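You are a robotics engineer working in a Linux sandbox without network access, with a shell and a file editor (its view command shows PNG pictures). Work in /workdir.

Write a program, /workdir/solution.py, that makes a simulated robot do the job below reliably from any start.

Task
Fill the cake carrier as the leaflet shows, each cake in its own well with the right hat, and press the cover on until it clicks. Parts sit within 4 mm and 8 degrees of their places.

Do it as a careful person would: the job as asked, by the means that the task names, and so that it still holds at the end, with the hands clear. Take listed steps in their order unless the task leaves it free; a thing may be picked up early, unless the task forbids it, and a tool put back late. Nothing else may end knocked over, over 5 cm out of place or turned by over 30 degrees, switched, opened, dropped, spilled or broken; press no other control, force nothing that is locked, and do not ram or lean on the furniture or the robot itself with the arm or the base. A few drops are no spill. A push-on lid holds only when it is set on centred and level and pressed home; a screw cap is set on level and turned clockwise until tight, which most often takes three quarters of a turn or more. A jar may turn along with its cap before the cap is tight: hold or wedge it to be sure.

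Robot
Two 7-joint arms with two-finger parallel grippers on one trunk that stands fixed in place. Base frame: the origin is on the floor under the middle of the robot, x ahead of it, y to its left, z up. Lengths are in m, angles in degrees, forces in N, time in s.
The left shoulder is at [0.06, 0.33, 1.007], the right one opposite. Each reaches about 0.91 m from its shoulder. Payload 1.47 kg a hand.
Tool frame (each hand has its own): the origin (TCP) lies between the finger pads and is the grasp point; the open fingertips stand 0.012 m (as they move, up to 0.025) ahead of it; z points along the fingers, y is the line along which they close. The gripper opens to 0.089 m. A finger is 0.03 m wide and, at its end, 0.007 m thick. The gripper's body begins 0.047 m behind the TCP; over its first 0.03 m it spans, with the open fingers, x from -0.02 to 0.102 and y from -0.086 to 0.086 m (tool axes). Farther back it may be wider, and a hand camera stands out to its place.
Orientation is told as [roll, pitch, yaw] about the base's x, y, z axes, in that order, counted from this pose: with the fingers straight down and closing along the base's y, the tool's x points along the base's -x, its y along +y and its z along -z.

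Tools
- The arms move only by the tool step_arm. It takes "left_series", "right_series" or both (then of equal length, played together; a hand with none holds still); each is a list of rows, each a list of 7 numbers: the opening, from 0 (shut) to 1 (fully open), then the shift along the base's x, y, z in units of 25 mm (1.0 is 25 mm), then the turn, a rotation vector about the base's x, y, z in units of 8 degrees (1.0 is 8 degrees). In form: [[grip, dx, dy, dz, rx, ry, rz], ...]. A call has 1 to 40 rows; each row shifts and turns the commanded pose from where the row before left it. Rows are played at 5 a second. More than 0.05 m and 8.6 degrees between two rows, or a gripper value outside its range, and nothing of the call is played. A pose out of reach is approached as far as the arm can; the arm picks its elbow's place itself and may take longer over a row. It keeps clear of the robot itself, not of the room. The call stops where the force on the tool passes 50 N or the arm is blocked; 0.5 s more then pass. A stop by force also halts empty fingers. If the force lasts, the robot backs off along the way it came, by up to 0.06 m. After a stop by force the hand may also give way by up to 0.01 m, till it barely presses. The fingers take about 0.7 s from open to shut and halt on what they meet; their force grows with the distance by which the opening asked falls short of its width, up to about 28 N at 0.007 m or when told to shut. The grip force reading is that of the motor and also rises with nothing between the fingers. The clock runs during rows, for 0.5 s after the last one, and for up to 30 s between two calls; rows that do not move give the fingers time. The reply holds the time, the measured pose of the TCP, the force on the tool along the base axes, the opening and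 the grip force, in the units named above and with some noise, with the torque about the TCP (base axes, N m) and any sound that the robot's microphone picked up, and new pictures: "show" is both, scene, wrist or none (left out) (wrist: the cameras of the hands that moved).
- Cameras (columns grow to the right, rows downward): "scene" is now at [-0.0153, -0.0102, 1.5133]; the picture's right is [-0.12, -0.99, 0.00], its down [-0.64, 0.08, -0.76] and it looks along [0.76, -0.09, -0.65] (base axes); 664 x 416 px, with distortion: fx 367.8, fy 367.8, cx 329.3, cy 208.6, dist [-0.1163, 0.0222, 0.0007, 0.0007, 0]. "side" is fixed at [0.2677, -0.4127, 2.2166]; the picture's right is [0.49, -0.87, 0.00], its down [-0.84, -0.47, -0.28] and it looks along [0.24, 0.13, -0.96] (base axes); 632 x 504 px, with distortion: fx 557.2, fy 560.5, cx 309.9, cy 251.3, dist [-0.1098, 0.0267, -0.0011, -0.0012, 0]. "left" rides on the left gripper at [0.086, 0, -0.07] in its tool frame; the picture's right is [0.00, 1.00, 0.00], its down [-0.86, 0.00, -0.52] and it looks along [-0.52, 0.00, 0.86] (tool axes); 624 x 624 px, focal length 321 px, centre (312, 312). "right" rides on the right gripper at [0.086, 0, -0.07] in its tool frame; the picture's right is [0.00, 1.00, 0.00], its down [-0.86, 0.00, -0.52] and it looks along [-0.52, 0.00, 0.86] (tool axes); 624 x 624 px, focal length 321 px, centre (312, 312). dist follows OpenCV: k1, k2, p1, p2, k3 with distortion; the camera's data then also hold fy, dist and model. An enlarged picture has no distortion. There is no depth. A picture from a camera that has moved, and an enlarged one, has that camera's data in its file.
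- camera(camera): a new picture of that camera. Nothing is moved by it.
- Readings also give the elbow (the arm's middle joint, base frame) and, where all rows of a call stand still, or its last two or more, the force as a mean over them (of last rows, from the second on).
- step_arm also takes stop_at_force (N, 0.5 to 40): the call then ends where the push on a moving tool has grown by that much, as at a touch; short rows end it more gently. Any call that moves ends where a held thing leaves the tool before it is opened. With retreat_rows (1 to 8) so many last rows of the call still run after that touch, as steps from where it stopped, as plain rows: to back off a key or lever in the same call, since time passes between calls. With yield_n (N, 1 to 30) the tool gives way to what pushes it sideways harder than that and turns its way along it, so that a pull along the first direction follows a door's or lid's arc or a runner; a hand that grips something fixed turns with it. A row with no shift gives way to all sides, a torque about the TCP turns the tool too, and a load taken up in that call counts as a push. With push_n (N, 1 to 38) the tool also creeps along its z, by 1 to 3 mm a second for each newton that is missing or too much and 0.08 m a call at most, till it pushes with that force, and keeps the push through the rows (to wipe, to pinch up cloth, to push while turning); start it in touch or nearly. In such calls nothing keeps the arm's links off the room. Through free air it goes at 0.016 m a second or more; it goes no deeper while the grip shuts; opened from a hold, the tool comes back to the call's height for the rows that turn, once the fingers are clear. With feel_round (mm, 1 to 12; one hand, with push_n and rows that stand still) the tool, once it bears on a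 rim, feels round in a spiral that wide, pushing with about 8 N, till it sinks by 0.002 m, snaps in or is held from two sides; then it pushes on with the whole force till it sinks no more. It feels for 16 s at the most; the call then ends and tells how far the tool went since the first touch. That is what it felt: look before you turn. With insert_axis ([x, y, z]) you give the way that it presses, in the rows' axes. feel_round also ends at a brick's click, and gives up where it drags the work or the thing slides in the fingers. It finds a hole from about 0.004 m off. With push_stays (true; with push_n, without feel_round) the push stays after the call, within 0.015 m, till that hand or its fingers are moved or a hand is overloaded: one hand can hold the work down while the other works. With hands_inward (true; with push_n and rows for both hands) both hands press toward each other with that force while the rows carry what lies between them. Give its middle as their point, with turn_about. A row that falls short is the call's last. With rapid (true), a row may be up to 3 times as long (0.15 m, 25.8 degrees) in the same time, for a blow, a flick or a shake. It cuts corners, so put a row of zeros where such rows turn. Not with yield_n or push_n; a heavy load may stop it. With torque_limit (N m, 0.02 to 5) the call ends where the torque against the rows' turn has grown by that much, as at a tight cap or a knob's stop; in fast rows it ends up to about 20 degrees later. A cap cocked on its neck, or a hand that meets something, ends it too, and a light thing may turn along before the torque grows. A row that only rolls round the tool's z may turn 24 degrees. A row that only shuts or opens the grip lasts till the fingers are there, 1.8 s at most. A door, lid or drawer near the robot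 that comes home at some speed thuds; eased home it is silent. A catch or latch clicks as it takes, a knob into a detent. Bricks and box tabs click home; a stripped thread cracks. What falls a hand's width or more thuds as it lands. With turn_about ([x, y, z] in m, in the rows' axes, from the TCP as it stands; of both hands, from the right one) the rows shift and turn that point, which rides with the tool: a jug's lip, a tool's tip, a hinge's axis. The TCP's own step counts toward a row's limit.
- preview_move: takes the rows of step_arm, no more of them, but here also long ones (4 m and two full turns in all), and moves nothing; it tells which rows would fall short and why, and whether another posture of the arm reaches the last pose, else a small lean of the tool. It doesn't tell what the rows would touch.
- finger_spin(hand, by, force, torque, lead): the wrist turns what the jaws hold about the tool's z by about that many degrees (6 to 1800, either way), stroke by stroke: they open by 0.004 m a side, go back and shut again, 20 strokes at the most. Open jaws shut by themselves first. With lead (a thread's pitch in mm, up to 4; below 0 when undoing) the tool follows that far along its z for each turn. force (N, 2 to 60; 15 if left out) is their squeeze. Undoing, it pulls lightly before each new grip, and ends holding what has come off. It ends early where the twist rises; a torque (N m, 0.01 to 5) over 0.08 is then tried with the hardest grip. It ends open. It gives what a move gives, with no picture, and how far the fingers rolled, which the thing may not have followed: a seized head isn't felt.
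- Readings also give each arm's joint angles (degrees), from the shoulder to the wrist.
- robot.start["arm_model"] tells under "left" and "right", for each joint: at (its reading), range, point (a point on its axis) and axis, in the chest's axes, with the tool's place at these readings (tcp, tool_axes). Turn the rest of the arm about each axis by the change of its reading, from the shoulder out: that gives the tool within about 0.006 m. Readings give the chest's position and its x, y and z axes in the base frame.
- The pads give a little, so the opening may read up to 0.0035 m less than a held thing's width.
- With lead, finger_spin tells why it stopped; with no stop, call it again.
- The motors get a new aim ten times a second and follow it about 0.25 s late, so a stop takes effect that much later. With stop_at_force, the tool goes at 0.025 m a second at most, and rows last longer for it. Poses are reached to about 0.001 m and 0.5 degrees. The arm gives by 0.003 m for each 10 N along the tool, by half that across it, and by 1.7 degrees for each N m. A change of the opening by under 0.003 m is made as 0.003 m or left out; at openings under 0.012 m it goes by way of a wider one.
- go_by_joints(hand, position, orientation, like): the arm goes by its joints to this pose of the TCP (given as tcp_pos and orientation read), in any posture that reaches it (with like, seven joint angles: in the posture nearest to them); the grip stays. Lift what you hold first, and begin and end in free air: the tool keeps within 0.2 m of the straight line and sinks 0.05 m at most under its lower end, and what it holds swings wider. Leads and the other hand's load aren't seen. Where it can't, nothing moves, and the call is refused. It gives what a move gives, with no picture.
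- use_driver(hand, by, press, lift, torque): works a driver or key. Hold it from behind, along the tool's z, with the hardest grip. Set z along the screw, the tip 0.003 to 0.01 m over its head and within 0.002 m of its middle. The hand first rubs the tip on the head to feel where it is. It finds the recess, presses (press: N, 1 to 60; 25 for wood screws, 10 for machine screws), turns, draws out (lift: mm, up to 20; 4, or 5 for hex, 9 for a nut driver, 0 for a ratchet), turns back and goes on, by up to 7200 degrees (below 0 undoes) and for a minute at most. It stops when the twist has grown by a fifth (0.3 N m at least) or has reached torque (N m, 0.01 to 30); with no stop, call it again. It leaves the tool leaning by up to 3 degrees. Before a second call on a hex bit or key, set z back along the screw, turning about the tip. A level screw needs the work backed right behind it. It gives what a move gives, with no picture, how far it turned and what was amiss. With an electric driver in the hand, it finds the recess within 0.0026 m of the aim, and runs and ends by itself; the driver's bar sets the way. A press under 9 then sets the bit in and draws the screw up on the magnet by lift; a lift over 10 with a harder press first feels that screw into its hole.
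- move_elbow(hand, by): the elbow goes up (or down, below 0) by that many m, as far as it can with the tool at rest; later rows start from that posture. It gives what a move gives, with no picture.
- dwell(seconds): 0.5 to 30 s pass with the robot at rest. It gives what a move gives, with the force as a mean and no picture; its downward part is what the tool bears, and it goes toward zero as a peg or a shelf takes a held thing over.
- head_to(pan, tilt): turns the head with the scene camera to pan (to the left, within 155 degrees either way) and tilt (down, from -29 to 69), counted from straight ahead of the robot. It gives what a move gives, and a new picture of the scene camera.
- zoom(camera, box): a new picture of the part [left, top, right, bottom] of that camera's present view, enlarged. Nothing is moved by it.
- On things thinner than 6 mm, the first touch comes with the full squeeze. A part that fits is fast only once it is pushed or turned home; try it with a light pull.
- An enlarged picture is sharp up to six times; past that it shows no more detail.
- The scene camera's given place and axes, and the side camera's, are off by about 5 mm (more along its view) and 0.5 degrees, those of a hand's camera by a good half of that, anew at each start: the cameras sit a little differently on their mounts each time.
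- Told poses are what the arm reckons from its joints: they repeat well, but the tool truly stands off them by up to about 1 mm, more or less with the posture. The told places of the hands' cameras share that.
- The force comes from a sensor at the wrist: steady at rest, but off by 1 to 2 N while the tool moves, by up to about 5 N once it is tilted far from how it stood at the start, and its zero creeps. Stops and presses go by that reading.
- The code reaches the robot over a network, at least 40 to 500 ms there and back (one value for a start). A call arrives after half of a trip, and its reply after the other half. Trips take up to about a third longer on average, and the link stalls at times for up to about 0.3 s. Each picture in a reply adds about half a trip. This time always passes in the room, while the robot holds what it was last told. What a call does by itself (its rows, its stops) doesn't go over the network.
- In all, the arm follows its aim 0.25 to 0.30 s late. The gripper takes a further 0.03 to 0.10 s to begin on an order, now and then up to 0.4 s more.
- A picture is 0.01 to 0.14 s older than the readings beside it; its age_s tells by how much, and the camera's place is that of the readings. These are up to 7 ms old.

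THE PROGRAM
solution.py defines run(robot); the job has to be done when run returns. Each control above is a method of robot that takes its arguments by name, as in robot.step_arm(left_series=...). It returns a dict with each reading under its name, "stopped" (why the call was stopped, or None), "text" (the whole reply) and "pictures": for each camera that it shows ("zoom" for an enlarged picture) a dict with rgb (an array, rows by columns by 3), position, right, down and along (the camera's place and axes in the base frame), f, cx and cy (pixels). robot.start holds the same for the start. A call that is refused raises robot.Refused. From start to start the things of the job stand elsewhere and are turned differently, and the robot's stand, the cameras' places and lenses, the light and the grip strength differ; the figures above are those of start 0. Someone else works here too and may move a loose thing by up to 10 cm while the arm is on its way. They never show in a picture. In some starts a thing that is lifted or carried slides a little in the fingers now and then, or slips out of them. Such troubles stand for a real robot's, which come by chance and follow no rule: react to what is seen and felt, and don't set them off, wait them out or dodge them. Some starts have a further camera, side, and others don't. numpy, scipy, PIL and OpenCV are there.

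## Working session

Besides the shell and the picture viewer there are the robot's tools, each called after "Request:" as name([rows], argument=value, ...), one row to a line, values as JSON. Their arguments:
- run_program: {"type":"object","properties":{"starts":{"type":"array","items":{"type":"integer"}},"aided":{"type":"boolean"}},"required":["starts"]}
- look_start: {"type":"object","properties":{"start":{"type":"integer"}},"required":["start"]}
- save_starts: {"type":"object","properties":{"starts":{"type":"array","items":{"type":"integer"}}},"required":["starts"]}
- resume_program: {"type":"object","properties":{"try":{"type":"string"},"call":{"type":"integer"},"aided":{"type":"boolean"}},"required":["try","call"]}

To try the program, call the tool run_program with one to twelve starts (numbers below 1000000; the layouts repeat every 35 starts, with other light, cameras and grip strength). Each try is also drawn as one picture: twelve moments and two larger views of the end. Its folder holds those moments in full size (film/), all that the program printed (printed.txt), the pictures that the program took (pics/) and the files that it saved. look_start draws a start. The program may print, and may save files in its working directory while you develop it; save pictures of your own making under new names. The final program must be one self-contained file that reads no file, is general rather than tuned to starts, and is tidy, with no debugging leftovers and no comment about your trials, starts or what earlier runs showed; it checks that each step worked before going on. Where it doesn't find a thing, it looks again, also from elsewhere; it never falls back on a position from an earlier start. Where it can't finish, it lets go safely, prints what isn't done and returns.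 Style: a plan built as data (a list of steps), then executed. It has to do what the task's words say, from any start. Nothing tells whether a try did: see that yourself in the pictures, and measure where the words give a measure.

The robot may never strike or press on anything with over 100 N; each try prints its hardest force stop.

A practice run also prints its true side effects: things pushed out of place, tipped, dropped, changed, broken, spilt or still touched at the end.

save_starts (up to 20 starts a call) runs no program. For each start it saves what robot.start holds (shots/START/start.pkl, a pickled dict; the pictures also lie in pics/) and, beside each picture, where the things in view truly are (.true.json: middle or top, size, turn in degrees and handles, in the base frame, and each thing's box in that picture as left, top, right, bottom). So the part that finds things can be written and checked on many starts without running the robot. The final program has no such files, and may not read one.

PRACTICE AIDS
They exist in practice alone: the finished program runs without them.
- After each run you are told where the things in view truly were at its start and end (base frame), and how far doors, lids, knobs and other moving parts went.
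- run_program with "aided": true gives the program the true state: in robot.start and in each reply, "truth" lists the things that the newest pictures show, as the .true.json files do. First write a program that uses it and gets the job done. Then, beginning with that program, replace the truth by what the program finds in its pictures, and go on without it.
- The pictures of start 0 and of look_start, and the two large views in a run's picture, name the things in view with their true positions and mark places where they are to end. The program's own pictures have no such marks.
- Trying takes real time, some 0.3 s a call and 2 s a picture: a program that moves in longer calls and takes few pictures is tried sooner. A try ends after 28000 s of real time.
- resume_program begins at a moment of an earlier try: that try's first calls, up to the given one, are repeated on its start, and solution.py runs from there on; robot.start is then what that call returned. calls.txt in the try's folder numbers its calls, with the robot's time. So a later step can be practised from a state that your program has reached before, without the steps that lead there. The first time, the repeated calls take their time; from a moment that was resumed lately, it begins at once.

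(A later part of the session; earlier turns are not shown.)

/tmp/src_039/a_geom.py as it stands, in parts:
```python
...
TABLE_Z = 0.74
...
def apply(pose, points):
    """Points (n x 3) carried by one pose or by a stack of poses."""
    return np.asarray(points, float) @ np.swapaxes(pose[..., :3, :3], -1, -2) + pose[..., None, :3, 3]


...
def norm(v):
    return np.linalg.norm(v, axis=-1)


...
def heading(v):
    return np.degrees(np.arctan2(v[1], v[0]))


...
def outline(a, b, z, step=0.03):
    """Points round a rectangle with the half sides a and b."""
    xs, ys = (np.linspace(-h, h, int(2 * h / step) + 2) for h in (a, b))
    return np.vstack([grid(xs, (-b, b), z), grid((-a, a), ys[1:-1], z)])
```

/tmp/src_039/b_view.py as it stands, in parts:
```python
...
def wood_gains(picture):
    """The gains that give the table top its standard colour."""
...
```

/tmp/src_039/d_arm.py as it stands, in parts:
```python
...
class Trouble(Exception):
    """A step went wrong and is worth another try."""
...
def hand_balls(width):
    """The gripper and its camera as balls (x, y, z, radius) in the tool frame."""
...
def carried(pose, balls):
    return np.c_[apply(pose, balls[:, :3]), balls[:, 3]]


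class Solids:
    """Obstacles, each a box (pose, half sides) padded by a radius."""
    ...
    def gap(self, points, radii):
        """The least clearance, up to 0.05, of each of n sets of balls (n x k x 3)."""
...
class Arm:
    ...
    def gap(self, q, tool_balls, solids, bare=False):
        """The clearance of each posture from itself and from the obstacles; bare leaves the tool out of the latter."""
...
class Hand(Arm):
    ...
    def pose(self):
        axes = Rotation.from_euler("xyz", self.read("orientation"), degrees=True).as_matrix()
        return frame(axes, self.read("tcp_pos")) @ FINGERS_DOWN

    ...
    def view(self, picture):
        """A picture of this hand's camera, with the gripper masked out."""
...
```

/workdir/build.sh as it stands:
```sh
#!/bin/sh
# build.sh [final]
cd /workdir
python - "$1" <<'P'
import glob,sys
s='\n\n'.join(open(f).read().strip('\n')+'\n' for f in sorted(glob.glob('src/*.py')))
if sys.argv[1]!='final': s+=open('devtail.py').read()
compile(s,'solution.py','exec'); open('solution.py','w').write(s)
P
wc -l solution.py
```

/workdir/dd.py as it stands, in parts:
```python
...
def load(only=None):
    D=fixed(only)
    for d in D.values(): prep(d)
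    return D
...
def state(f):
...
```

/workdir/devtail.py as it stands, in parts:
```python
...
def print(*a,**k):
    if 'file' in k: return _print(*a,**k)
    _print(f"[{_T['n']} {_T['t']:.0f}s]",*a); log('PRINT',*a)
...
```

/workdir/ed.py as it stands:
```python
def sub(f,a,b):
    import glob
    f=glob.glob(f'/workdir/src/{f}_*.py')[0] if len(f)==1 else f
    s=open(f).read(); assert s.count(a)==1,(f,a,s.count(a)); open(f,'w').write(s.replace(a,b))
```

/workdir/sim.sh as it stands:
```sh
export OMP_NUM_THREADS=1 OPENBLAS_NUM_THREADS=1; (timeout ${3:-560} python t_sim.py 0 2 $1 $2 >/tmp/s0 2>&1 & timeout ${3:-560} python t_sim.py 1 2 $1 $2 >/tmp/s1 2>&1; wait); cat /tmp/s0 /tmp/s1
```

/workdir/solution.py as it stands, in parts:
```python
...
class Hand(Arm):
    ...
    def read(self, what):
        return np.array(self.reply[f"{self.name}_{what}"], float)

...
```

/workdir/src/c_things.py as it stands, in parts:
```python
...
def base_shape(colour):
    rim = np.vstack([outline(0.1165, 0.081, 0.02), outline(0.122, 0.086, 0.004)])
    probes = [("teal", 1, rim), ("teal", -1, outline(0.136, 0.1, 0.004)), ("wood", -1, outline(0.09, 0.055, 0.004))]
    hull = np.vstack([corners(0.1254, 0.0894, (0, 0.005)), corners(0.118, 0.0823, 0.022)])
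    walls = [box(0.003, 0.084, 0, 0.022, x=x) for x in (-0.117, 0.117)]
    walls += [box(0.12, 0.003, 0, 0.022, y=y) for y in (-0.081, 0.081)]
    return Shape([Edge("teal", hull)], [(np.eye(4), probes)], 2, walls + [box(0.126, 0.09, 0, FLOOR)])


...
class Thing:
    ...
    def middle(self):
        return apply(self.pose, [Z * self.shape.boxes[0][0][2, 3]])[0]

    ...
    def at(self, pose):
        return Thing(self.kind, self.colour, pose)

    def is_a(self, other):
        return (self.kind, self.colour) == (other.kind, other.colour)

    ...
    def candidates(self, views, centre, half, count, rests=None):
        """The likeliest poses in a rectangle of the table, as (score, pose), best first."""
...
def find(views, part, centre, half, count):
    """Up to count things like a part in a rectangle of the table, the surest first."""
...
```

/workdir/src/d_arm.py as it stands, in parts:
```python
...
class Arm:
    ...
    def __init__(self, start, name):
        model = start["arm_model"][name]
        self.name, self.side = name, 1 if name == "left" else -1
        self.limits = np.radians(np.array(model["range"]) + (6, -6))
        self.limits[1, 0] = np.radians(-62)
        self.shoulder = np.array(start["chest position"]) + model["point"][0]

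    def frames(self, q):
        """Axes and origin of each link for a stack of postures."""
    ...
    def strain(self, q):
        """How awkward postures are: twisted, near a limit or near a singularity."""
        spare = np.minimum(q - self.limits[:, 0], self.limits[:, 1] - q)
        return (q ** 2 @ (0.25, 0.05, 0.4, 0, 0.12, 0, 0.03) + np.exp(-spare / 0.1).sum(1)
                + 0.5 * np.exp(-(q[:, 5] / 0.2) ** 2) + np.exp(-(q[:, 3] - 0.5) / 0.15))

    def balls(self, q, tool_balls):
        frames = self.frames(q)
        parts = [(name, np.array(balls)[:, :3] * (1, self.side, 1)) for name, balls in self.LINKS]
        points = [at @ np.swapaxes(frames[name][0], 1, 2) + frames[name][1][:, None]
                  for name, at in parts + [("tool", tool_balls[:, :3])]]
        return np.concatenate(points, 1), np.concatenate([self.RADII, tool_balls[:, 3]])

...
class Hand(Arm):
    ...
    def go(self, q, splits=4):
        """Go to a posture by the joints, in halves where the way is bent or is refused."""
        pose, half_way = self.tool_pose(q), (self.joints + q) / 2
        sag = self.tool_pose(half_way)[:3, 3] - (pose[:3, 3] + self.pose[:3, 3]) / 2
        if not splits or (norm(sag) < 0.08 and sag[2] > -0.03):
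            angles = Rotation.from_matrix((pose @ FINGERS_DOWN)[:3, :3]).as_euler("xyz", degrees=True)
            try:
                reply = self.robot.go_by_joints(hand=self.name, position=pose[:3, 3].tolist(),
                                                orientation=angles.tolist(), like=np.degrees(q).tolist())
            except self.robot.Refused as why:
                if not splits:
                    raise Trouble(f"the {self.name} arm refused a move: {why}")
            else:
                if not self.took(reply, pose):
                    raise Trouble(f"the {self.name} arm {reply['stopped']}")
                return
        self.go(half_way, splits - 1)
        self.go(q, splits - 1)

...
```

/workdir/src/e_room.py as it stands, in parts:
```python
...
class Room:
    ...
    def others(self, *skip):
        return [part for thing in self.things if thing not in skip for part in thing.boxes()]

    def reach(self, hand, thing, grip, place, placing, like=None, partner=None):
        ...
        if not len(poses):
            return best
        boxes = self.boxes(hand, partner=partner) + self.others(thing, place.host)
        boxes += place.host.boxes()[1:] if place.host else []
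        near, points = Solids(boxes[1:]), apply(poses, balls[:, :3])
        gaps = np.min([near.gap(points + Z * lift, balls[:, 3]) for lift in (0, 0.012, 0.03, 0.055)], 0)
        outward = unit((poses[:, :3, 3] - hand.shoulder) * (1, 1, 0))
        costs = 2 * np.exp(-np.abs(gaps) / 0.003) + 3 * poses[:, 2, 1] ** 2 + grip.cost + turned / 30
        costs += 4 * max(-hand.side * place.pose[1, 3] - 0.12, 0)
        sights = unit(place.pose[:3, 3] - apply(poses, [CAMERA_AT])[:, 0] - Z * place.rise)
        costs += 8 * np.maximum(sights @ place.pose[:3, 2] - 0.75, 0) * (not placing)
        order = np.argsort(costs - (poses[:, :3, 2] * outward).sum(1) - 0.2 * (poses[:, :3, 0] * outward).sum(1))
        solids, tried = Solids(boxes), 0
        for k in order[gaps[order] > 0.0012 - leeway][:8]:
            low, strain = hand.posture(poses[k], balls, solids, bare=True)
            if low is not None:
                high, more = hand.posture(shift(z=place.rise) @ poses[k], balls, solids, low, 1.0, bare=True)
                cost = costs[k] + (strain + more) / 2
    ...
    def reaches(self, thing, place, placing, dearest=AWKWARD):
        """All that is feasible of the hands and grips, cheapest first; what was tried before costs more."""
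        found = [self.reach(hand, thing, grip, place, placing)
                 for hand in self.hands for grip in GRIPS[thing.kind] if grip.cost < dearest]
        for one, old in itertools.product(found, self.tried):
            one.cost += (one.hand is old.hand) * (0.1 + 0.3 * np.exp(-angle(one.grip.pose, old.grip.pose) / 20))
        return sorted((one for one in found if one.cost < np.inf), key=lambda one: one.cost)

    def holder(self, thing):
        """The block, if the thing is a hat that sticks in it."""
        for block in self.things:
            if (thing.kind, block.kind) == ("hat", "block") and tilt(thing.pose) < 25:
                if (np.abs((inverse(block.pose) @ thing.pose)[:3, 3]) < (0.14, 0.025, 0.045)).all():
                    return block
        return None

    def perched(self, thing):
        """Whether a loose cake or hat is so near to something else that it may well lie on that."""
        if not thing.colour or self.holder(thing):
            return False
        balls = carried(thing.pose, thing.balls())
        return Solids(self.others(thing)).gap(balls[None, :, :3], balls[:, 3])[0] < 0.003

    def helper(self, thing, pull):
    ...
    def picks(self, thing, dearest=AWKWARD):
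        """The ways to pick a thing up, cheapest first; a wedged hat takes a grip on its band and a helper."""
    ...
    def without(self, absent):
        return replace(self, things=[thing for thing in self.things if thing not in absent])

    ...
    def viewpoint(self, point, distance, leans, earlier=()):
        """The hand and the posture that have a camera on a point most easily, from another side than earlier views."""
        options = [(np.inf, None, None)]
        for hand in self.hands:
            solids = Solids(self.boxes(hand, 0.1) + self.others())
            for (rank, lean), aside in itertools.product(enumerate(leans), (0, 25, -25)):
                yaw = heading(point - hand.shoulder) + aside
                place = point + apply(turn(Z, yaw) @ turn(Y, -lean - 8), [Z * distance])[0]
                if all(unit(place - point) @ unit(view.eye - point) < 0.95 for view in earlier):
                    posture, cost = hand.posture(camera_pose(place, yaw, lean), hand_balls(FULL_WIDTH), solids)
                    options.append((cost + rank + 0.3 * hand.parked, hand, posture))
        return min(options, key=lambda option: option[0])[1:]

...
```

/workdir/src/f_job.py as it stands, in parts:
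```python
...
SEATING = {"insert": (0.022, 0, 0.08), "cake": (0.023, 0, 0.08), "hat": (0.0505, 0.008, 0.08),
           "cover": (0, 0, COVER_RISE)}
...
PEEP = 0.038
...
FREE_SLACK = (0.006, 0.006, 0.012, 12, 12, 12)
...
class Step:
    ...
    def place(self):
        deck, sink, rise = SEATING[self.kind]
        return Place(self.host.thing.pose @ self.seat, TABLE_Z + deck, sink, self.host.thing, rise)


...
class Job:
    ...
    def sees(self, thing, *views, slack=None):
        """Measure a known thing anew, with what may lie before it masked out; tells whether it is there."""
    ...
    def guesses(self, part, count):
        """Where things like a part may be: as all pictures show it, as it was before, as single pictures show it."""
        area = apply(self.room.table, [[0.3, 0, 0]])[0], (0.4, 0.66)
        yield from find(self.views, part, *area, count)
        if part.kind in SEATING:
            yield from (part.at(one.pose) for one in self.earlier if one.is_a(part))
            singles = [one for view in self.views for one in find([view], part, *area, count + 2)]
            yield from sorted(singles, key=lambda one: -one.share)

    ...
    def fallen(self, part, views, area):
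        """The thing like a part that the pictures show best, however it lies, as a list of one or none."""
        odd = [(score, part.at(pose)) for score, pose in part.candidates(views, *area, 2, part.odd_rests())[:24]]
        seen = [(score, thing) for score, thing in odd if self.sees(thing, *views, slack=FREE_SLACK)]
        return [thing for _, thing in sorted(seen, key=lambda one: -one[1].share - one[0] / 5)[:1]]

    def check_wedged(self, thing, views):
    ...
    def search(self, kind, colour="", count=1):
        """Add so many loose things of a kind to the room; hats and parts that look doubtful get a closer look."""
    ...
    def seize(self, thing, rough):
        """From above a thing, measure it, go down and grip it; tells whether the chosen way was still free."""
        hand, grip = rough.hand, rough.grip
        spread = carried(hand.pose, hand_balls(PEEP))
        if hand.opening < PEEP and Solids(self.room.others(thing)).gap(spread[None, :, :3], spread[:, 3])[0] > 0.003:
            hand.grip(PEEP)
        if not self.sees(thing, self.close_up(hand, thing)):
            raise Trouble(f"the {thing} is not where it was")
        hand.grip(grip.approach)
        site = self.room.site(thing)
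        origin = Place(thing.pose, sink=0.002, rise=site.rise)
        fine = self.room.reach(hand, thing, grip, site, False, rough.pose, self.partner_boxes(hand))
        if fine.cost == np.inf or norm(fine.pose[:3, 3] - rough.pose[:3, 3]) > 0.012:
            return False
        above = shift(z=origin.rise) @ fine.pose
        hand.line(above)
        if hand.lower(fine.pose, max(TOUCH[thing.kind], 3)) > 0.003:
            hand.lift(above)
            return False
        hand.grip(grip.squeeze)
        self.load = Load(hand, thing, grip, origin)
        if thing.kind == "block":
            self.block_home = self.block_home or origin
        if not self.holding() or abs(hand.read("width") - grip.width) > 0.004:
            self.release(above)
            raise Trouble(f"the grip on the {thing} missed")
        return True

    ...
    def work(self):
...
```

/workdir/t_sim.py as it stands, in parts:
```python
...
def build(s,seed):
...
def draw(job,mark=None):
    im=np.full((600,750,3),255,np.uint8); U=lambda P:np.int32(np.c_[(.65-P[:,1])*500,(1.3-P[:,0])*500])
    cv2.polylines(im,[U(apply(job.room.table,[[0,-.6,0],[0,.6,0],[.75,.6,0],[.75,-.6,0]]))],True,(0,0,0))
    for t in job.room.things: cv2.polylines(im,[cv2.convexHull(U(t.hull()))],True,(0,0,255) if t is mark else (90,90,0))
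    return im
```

```bash
cd /workdir && python - <<'P'
from ed import sub
sub('d','''        self.shoulder = np.array(start["chest position"]) + model["point"][0]
''','''        self.shoulder = np.array(start["chest position"]) + model["point"][0]
        self.refused = np.zeros((0, 7))
''')
sub('d','''        """How awkward postures are: twisted, near a limit or near a singularity."""
''','''        """How awkward postures are: twisted, or near a limit, a singularity or one that the robot has refused."""
''')
sub('d','''np.exp(-(q[:, 3] - 0.5) / 0.15))
''','''np.exp(-(q[:, 3] - 0.5) / 0.15)
                + 3 * np.exp(-2 * norm(q[:, None] - self.refused) ** 2).sum(1))
''')
sub('d','''                if not splits:
                    raise Trouble(''','''                if not splits:
                    self.refused = np.vstack([self.refused, q])
                    raise Trouble(''')
sub('d','''    def balls(self, q, tool_balls):
''','''    def overreach(self, point):
        """The cost of working far over on the other arm's side."""
        return 4 * max(-self.side * point[1] - 0.12, 0)

    def balls(self, q, tool_balls):
''')
sub('e','''        costs += 4 * max(-hand.side * place.pose[1, 3] - 0.12, 0)
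''','''        costs += hand.overreach(place.pose[:3, 3])
''')
sub('e','enumerate(leans), (0, 25, -25)):','enumerate(leans), (0, 25, -25, 70, -70)):')
sub('e','cost + rank + 0.3 * hand.parked,','cost + rank + 0.3 * hand.parked + hand.overreach(point),')
sub('e','''    def perched(self, thing):
        """Whether a loose cake or hat is so near to something else that it may well lie on that."""
        if not thing.colour or self.holder(thing):
            return False
        balls = carried(thing.pose, thing.balls())
        return Solids(self.others(thing)).gap(balls[None, :, :3], balls[:, 3])[0] < 0.003
''','''    def gap(self, balls, *skip):
        """The clearance of some balls from the things on the table."""
        return Solids(self.others(*skip)).gap(balls[None, :, :3], balls[:, 3])[0]

    def perched(self, thing):
        """Whether a loose cake or hat is so near to something else that it may well lie on that."""
        return thing.colour and not self.holder(thing) and self.gap(carried(thing.pose, thing.balls()), thing) < 0.003

    def afloat(self, thing):
        """Whether a cake or hat would have nothing to rest on where it seems to be."""
        balls = carried(thing.pose, thing.balls())
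        return thing.colour and min(self.gap(balls, thing), (balls[:, 2] - balls[:, 3]).min() - TABLE_Z) > 0.015
''')
sub('f','''        spread = carried(hand.pose, hand_balls(PEEP))
        if hand.opening < PEEP and Solids(self.room.others(thing)).gap(spread[None, :, :3], spread[:, 3])[0] > 0.003:
''','''        if hand.opening < PEEP and self.room.gap(carried(hand.pose, hand_balls(PEEP)), thing) > 0.003:
''')
sub('f','''        seen = [(score, thing) for score, thing in odd if self.sees(thing, *views, slack=FREE_SLACK)]
''','''        seen = [(score, thing) for score, thing in odd
                if self.sees(thing, *views, slack=FREE_SLACK) and not self.room.afloat(thing)]
''')
sub('f','''        if part.kind in SEATING:
            yield from (part.at(one.pose) for one in self.earlier if one.is_a(part))
            singles''','''        for guess in (part.at(one.pose) for one in self.earlier if one.is_a(part)):
            self.sees(guess, *self.views)
            yield guess
        if part.kind in SEATING:
            singles''')
sub('c','''    probes = [("teal", 1, rim), ("teal", -1, outline(0.136, 0.1, 0.004)), ("wood", -1, outline(0.09, 0.055, 0.004))]
''','''    probes = [("teal", 1.6, rim), ("teal", -1.6, outline(0.136, 0.1, 0.004)),
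              ("wood", -1.6, outline(0.09, 0.055, 0.004))]
''')
P
./build.sh; cat > a.py <<'P'
from dd import *
import json
for run in ('040_start23','040_start21','040_start20','040_start22','037_start12'):
    j=state(sorted(glob.glob(f'runs/{run}/st/*hat.pkl'))[0]); fs=sorted(glob.glob(f'runs/{run}/pics/*_left.png')+glob.glob(f'runs/{run}/pics/*_right.png')); fs=[f for f in fs if '/000' not in f]
    for k in range(0,len(fs),4):
        V=[]
        for f in fs[k:k+4]:
            p=json.load(open(f[:-3]+'json')); p['rgb']=cv2.imread(f)[:,:,::-1]; h=j.hands[f[:-4].split('_')[-1]]; h.gains=wood_gains(p); V.append(h.view(p))
        b=Thing('base'); area=apply(j.room.table,[[.3,0,0]])[0],(.4,.66)
        print(run,k,[(round(float(s),2),round(float(norm((p-j.base.pose)[:2,3])),3)) for s,p in b.candidates(V,*area,2)],[round(float(t.share),2) for t in find(V,b,*area,1)])
P
python a.py
```

```text
2056 solution.py
040_start23 0 [(1.44, 0.002), (0.69, 0.086)] [0.72]
040_start23 4 [(0.59, 0.002)] [0.72]
040_start23 8 [(0.53, 0.002)] [0.72]
040_start23 12 [(0.54, 0.002)] [0.71]
040_start23 16 [(0.58, 0.002)] [0.71]
040_start21 0 [(1.43, 0.003)] [0.9]
040_start21 4 [(0.69, 0.003)] [0.99]
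040_start21 8 [(0.74, 0.003)] [0.98]
040_start20 0 [(1.25, 0.003)] [0.41]
040_start20 4 [(0.92, 0.003)] [0.36]
040_start20 8 [(0.61, 0.003)] [0.44]
040_start22 0 [(1.32, 0.004)] [0.36]
040_start22 4 [(0.56, 0.004)] [0.44]
037_start12 0 [(1.43, 0.005)] [0.59]
037_start12 4 [(0.94, 0.005)] [0.55]
037_start12 8 [(0.9, 0.001)] [0.65]
037_start12 12 [(0.94, 0.001)] [0.68]
037_start12 16 [(0.96, 0.005)] [0.62]
```

```bash
cd /workdir && cat runs/02[4-9]*/log.txt runs/03*/log.txt runs/04*/log.txt | python -c "
import sys,re,numpy as np,collections
R=collections.defaultdict(list)
for l in sys.stdin:
    m=re.search(r'found .*?(\w+) q([\d.]+)',l)
    if m: R[m[1]].append(float(m[2]))
    m=re.search(r'\] table \[.*\] ([\d.]+)',l)
    if m: R['table'].append(float(m[1]))
for k,x in R.items(): print(k,len(x),np.sort(x)[:6].round(2),np.median(x))
"; for f in runs/03[79]*/log.txt runs/04*/log.txt; do echo $f $(grep -c "found leaflet" $f) $(grep -c "found block" $f) $(grep -c "found sheet" $f); done | awk '$2!=$3 || $2!=$4'; timeout 560 sh sim.sh 1 3 550 | awk '{print $3}' | sort | uniq -c; grep -hv " ok " /tmp/s0 /tmp/s1 | cut -c1-150
```

```text
table 67 [0.59 0.59 0.63 0.64 0.64 0.69] 0.8020114
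base 197 [0.53 0.65 0.67 0.69 0.69 0.69] 0.94
leaflet 201 [0.64 0.65 0.66 0.68 0.69 0.69] 0.86
cover 201 [0.35 0.37 0.37 0.6  0.63 0.65] 0.78
block 201 [0.44 0.45 0.48 0.48 0.5  0.5 ] 0.72
sheet 201 [0.26 0.29 0.3  0.31 0.31 0.32] 0.51
insert 79 [0.37 0.37 0.79 0.81 0.81 0.81] 0.92
cake 644 [0.53 0.56 0.57 0.57 0.65 0.7 ] 0.91
hat 847 [0.51 0.51 0.73 0.75 0.75 0.75] 0.87
      5 FAIL
     37 ok
1 5 FAIL there is no way to take the insert[]  1s
1 9 FAIL there is no way to take the green hat[] l25 r25 r10 l10 l10 l10 l10 r105> l66 r66 r105> l66 21s
1 12 FAIL there is no way to take the cover[] l25 l35 l25 l25 l10 l10 l10 r105P> l66 r92P> r66 l105P> l66 r135P> r66 25s
2 14 FAIL there is no way to take the green hat[] l25> l20 r105!> l45 r25 r10 r35 l10 l10 r105> l66 r92> l66 r120> l66 r45 r120P> l66 21s
3 7 FAIL there is no way to take the blue hat[] l10 l25 l25 l10 l10 l10 l10 l92P> l66 l110C> l66 r105> l66 r105> r66 r120!> r66 19s
```

```bash
cd /workdir && cat > a.py <<'P'
from t_sim import *
ims=[]
for seed,s in ((1,5),(1,9),(1,12),(2,14),(3,7)):
    job=build(s,seed); last=[]
    def mr(t,g,f=job.make_room): last.append((t,g)); return f(t,g)
    job.make_room=mr
    try: job.work()
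    except Trouble as e:
        t,g=last[-1]; bare=job.room.without([x for x in job.room.things if x.kind!='leaflet' and x is not t])
        print(seed,s,t,t.middle.round(3),'hd',round(heading(t.pose[:,2 if t.colour else 0])),[round(float(norm((t.middle-h.shoulder)[:2])),2) for h in job.hands.values()],'picks',len(job.room.picks(t,np.inf)),'bare',len(bare.picks(t,np.inf)),'finals',g and len(job.room.reaches(t,g,True)))
        ims.append(cv2.resize(draw(job,t),None,fx=.55,fy=.55,interpolation=cv2.INTER_AREA))
ims.append(ims[0]*0); cv2.imwrite('pics/m.png',np.vstack([np.hstack(ims[:3]),np.hstack(ims[3:6])]))
P
python a.py
```

```text
1 5 insert [0.815 0.237 0.748] hd 87 [0.76, 0.94] picks 4 bare 4 finals 3
1 9 green hat [ 0.773 -0.111  0.753] hd 8 [0.84, 0.75] picks 0 bare 68 finals 22
1 12 cover [ 0.795 -0.383  0.796] hd -100 [1.02, 0.74] picks 24 bare 24 finals 0
2 14 green hat [ 0.935 -0.571  0.753] hd 179 [1.26, 0.91] picks 0 bare 0 finals 22
3 7 blue hat [ 0.921 -0.438  0.753] hd -121 [1.15, 0.87] picks 0 bare 0 finals 22
```

View /workdir/pics/m.png

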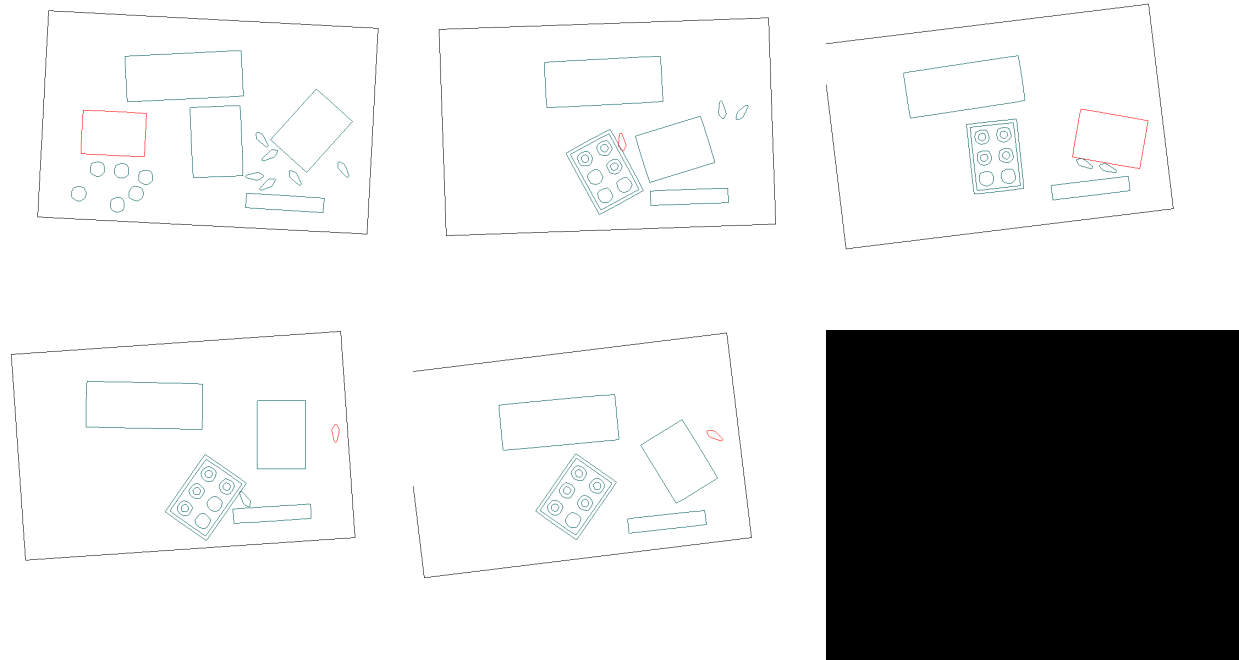

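```bash
cd /workdir && cat build.sh && ./build.sh && wc -l solution.py && ls runs | tail -8
```

```text
#!/bin/sh
# build.sh [final]
cd /workdir
python - "$1" <<'P'
import glob,sys
s='\n\n'.join(open(f).read().strip('\n')+'\n' for f in sorted(glob.glob('src/*.py')))
if sys.argv[1]!='final': s+=open('devtail.py').read()
compile(s,'solution.py','exec'); open('solution.py','w').write(s)
P
wc -l solution.py
2056 solution.py
2056 solution.py
039_start23
039_start24
040_start12
040_start20
040_start21
040_start22
040_start23
040_start24
```

Request:
run_program(starts=[1,17,20], aided=true)

```text
start 1: the program ran to its end; ended at 834 s after 493 calls; force stops 0; side effects: none; picture: runs/041_start1/film.png
truly, at the start (base frame, m): teal carrier base middle [0.615, -0.089, 0.751], turned -88.0 degrees; white six well insert middle [0.694, 0.209, 0.761], turned -97.0 degrees; lemon bite cake middle [0.548, 0.209, 0.767], turned -91.0 degrees; blue hat pick middle [0.449, -0.608, 0.751], turned -148.0 degrees; red velvet bite cake middle [0.43, 0.31, 0.766], turned -106.0 degrees; green hat pick middle [0.814, -0.303, 0.75], turned 157.0 degrees; chocolate bite cake middle [0.56, 0.418, 0.763], turned 99.0 degrees; pink hat pick middle [0.758, -0.026, 0.75], turned -2.0 degrees; chocolate bite cake middle [0.553, 0.139, 0.767], turned -88.0 degrees; pink hat pick middle [0.749, -0.188, 0.75], turned 9.0 degrees; red velvet bite cake middle [0.465, 0.122, 0.767], turned -91.0 degrees; green hat pick middle [0.564, -0.465, 0.75], turned -83.0 degrees; lemon bite cake middle [0.448, 0.216, 0.767], turned -75.0 degrees; blue hat pick middle [0.528, -0.283, 0.757], turned 69.0 degrees; clear carrier cover middle [0.723, -0.457, 0.811], turned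 -172.0 degrees; small baking sheet middle [0.507, 0.21, 0.742], turned -91.0 degrees
truly, at the end (base frame, m): teal carrier base middle [0.617, -0.088, 0.751], turned -88.0 degrees; white six well insert middle [0.617, -0.089, 0.765], turned -88.0 degrees; lemon bite cake middle [0.659, -0.164, 0.767], turned -76.0 degrees; blue hat pick middle [0.576, -0.015, 0.806], turned 39.0 degrees; red velvet bite cake middle [0.577, -0.09, 0.767], turned -97.0 degrees; green hat pick middle [0.577, -0.089, 0.806], turned 7.0 degrees; chocolate bite cake middle [0.655, -0.012, 0.767], turned 36.0 degrees; pink hat pick middle [0.655, -0.012, 0.806], turned -135.0 degrees; chocolate bite cake middle [0.579, -0.167, 0.767], turned -165.0 degrees; pink hat pick middle [0.58, -0.167, 0.806], turned -53.0 degrees; red velvet bite cake middle [0.657, -0.088, 0.767], turned -64.0 degrees; green hat pick middle [0.657, -0.088, 0.806], turned -37.0 degrees; lemon bite cake middle [0.575, -0.015, 0.767], turned -41.0 degrees; blue hat pick middle [0.66, -0.164, 0.806], turned -58.0 degrees; clear carrier cover middle [0.617, -0.088, 0.815], turned -88.0 degrees; pick block middle [0.473, -0.387, 0.752], turned -92.0 degrees
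[492 834s] The carrier is filled and its cover has clicked home.
calls 492 sim 834s real 801s cpu 52s mem 316

start 17: the program ran to its end; ended at 1039 s after 604 calls; force stops 0; side effects: none; picture: runs/041_start17/film.png
truly, at the start (base frame, m): teal carrier base middle [0.717, -0.179, 0.751], turned 92.0 degrees; white six well insert middle [0.796, 0.117, 0.761], turned -91.0 degrees; lemon bite cake middle [0.648, 0.153, 0.767], turned -93.0 degrees; blue hat pick middle [0.49, -0.36, 0.751], turned 112.0 degrees; red velvet bite cake middle [0.554, 0.267, 0.767], turned -95.0 degrees; green hat pick middle [0.555, -0.298, 0.751], turned 152.0 degrees; chocolate bite cake middle [0.635, 0.259, 0.767], turned -122.0 degrees; pink hat pick middle [0.615, -0.588, 0.78], turned 163.0 degrees; chocolate bite cake middle [0.659, 0.037, 0.767], turned 142.0 degrees; pink hat pick middle [0.521, -0.638, 0.751], turned -125.0 degrees; red velvet bite cake middle [0.55, 0.038, 0.767], turned 23.0 degrees; green hat pick middle [0.561, -0.248, 0.75], turned 38.0 degrees; lemon bite cake middle [0.53, 0.155, 0.766], turned 68.0 degrees; blue hat pick middle [0.599, -0.446, 0.78], turned 1.0 degrees; clear carrier cover middle [0.843, -0.502, 0.811], turned 161.0 degrees; small baking sheet middle [0.607, 0.155, 0.742], turned -93.0 degrees
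truly, at the end (base frame, m): teal carrier base middle [0.718, -0.179, 0.751], turned 92.0 degrees; white six well insert middle [0.717, -0.179, 0.765], turned -88.0 degrees; lemon bite cake middle [0.76, -0.252, 0.767], turned 174.0 degrees; blue hat pick middle [0.676, -0.104, 0.806], turned -58.0 degrees; red velvet bite cake middle [0.678, -0.18, 0.767], turned -95.0 degrees; green hat pick middle [0.757, -0.178, 0.806], turned -28.0 degrees; chocolate bite cake middle [0.755, -0.103, 0.767], turned -166.0 degrees; pink hat pick middle [0.679, -0.255, 0.806], turned -32.0 degrees; chocolate bite cake middle [0.68, -0.255, 0.767], turned 77.0 degrees; pink hat pick middle [0.754, -0.103, 0.806], turned -139.0 degrees; red velvet bite cake middle [0.756, -0.177, 0.767], turned -14.0 degrees; green hat pick middle [0.678, -0.181, 0.806], turned 36.0 degrees; lemon bite cake middle [0.675, -0.104, 0.767], turned 40.0 degrees; blue hat pick middle [0.761, -0.253, 0.806], turned 16.0 degrees; clear carrier cover middle [0.718, -0.179, 0.815], turned -88.0 degrees; pick block middle [0.599, -0.471, 0.752], turned -87.0 degrees
[604 1038s] The carrier is filled and its cover has clicked home.
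calls 604 sim 1038s real 1154s cpu 54s mem 323

start 20: the program ran to its end; ended at 1359 s after 728 calls; force stops 0; side effects: none; picture: runs/041_start20/film.png
truly, at the start (base frame, m): teal carrier base middle [0.679, 0.032, 0.751], turned 175.0 degrees; white six well insert middle [0.748, 0.305, 0.761], turned -90.0 degrees; lemon bite cake middle [0.592, 0.295, 0.767], turned -86.0 degrees; blue hat pick middle [0.714, -0.157, 0.751], turned -118.0 degrees; red velvet bite cake middle [0.473, 0.407, 0.767], turned 76.0 degrees; green hat pick middle [0.692, -0.447, 0.75], turned 25.0 degrees; chocolate bite cake middle [0.598, 0.426, 0.767], turned 12.0 degrees; pink hat pick middle [0.664, -0.15, 0.75], turned -88.0 degrees; chocolate bite cake middle [0.581, 0.226, 0.767], turned 4.0 degrees; pink hat pick middle [0.574, -0.493, 0.751], turned 51.0 degrees; red velvet bite cake middle [0.502, 0.198, 0.767], turned -34.0 degrees; green hat pick middle [0.555, -0.289, 0.78], turned -170.0 degrees; lemon bite cake middle [0.51, 0.29, 0.767], turned -86.0 degrees; blue hat pick middle [0.484, -0.478, 0.751], turned -84.0 degrees; clear carrier cover middle [0.726, -0.31, 0.811], turned -12.0 degrees; pick block middle [0.543, -0.311, 0.752], turned -89.0 degrees
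truly, at the end (base frame, m): teal carrier base middle [0.682, 0.033, 0.751], turned 175.0 degrees; white six well insert middle [0.682, 0.033, 0.765], turned 175.0 degrees; lemon bite cake middle [0.763, 0.066, 0.767], turned -133.0 degrees; blue hat pick middle [0.604, 0.0, 0.806], turned -139.0 degrees; red velvet bite cake middle [0.68, -0.008, 0.767], turned -32.0 degrees; green hat pick middle [0.68, -0.008, 0.806], turned -10.0 degrees; chocolate bite cake middle [0.611, 0.08, 0.767], turned 10.0 degrees; pink hat pick middle [0.612, 0.08, 0.806], turned -105.0 degrees; chocolate bite cake middle [0.755, -0.013, 0.767], turned 12.0 degrees; pink hat pick middle [0.756, -0.013, 0.806], turned -67.0 degrees; red velvet bite cake middle [0.687, 0.072, 0.767], turned -108.0 degrees; green hat pick middle [0.687, 0.072, 0.806], turned -136.0 degrees; lemon bite cake middle [0.604, 0.0, 0.767], turned -126.0 degrees; blue hat pick middle [0.763, 0.066, 0.806], turned -132.0 degrees; clear carrier cover middle [0.682, 0.033, 0.815], turned -5.0 degrees; pick block middle [0.544, -0.31, 0.752], turned -90.0 degrees
[726 1359s] The carrier is filled and its cover has clicked home.
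calls 726 sim 1359s real 1589s cpu 52s mem 306
```

```bash
cd /workdir && ./build.sh final && awk 'length>120' solution.py | wc -l; grep -n -i -E 'truth|start [0-9]|trial|debug|earlier run|TODO|open\(|pickle|imwrite|\.save|time\.sleep|import ' solution.py; grep -n 'print(' solution.py; python - <<'E'
import ast,re,collections
s=open('solution.py').read()
t=ast.parse(s)
names=collections.Counter(re.findall(r'[A-Za-z_][A-Za-z_0-9]*',s))
for n in ast.walk(t):
    if isinstance(n,(ast.FunctionDef,ast.ClassDef)) and names[n.name]<2: print('unused',n.name)
for n in t.body:
    if isinstance(n,ast.Assign):
        for x in ast.walk(n):
            if isinstance(x,ast.Name) and isinstance(x.ctx,ast.Store) and names[x.id]<2: print('unused const',x.id)
E
cp solution.py /tmp/final_v1.py; md5sum solution.py
```

```text
1948 solution.py
0
5:import copy
6:import functools
7:import itertools
8:from dataclasses import dataclass, field, replace
10:import cv2
11:import numpy as np
12:from scipy.spatial.transform import Rotation
568:    trials = []
571:        trials.append((thing.measure(views) + score / 3, thing))
573:    for _, thing in sorted(trials, key=lambda trial: -trial[0]):
809:                trial = path.copy()
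810:                trial[k] += chance.uniform(0, 0.3) * (path[[k - 1, k + 1]].mean(0) - path[k])
811:                trial[k] = np.clip(trial[k] + chance.normal(0, 0.08, 7), *self.limits.T)
812:                if self.length(trial) < self.length(path) and all(free(trial[k], path[k + i], 0.012) for i in (-1, 1)):
813:                    path = trial
1915:                    print(trouble)
1941:                print(trouble)
1946:        print("Not in place:", ", ".join(map(str, job.undone())) or "everything")
1948:        print("The carrier is filled and its cover has clicked home.")
unused run
ba265ed7c1983872500a24b803f87ed7  solution.py
```

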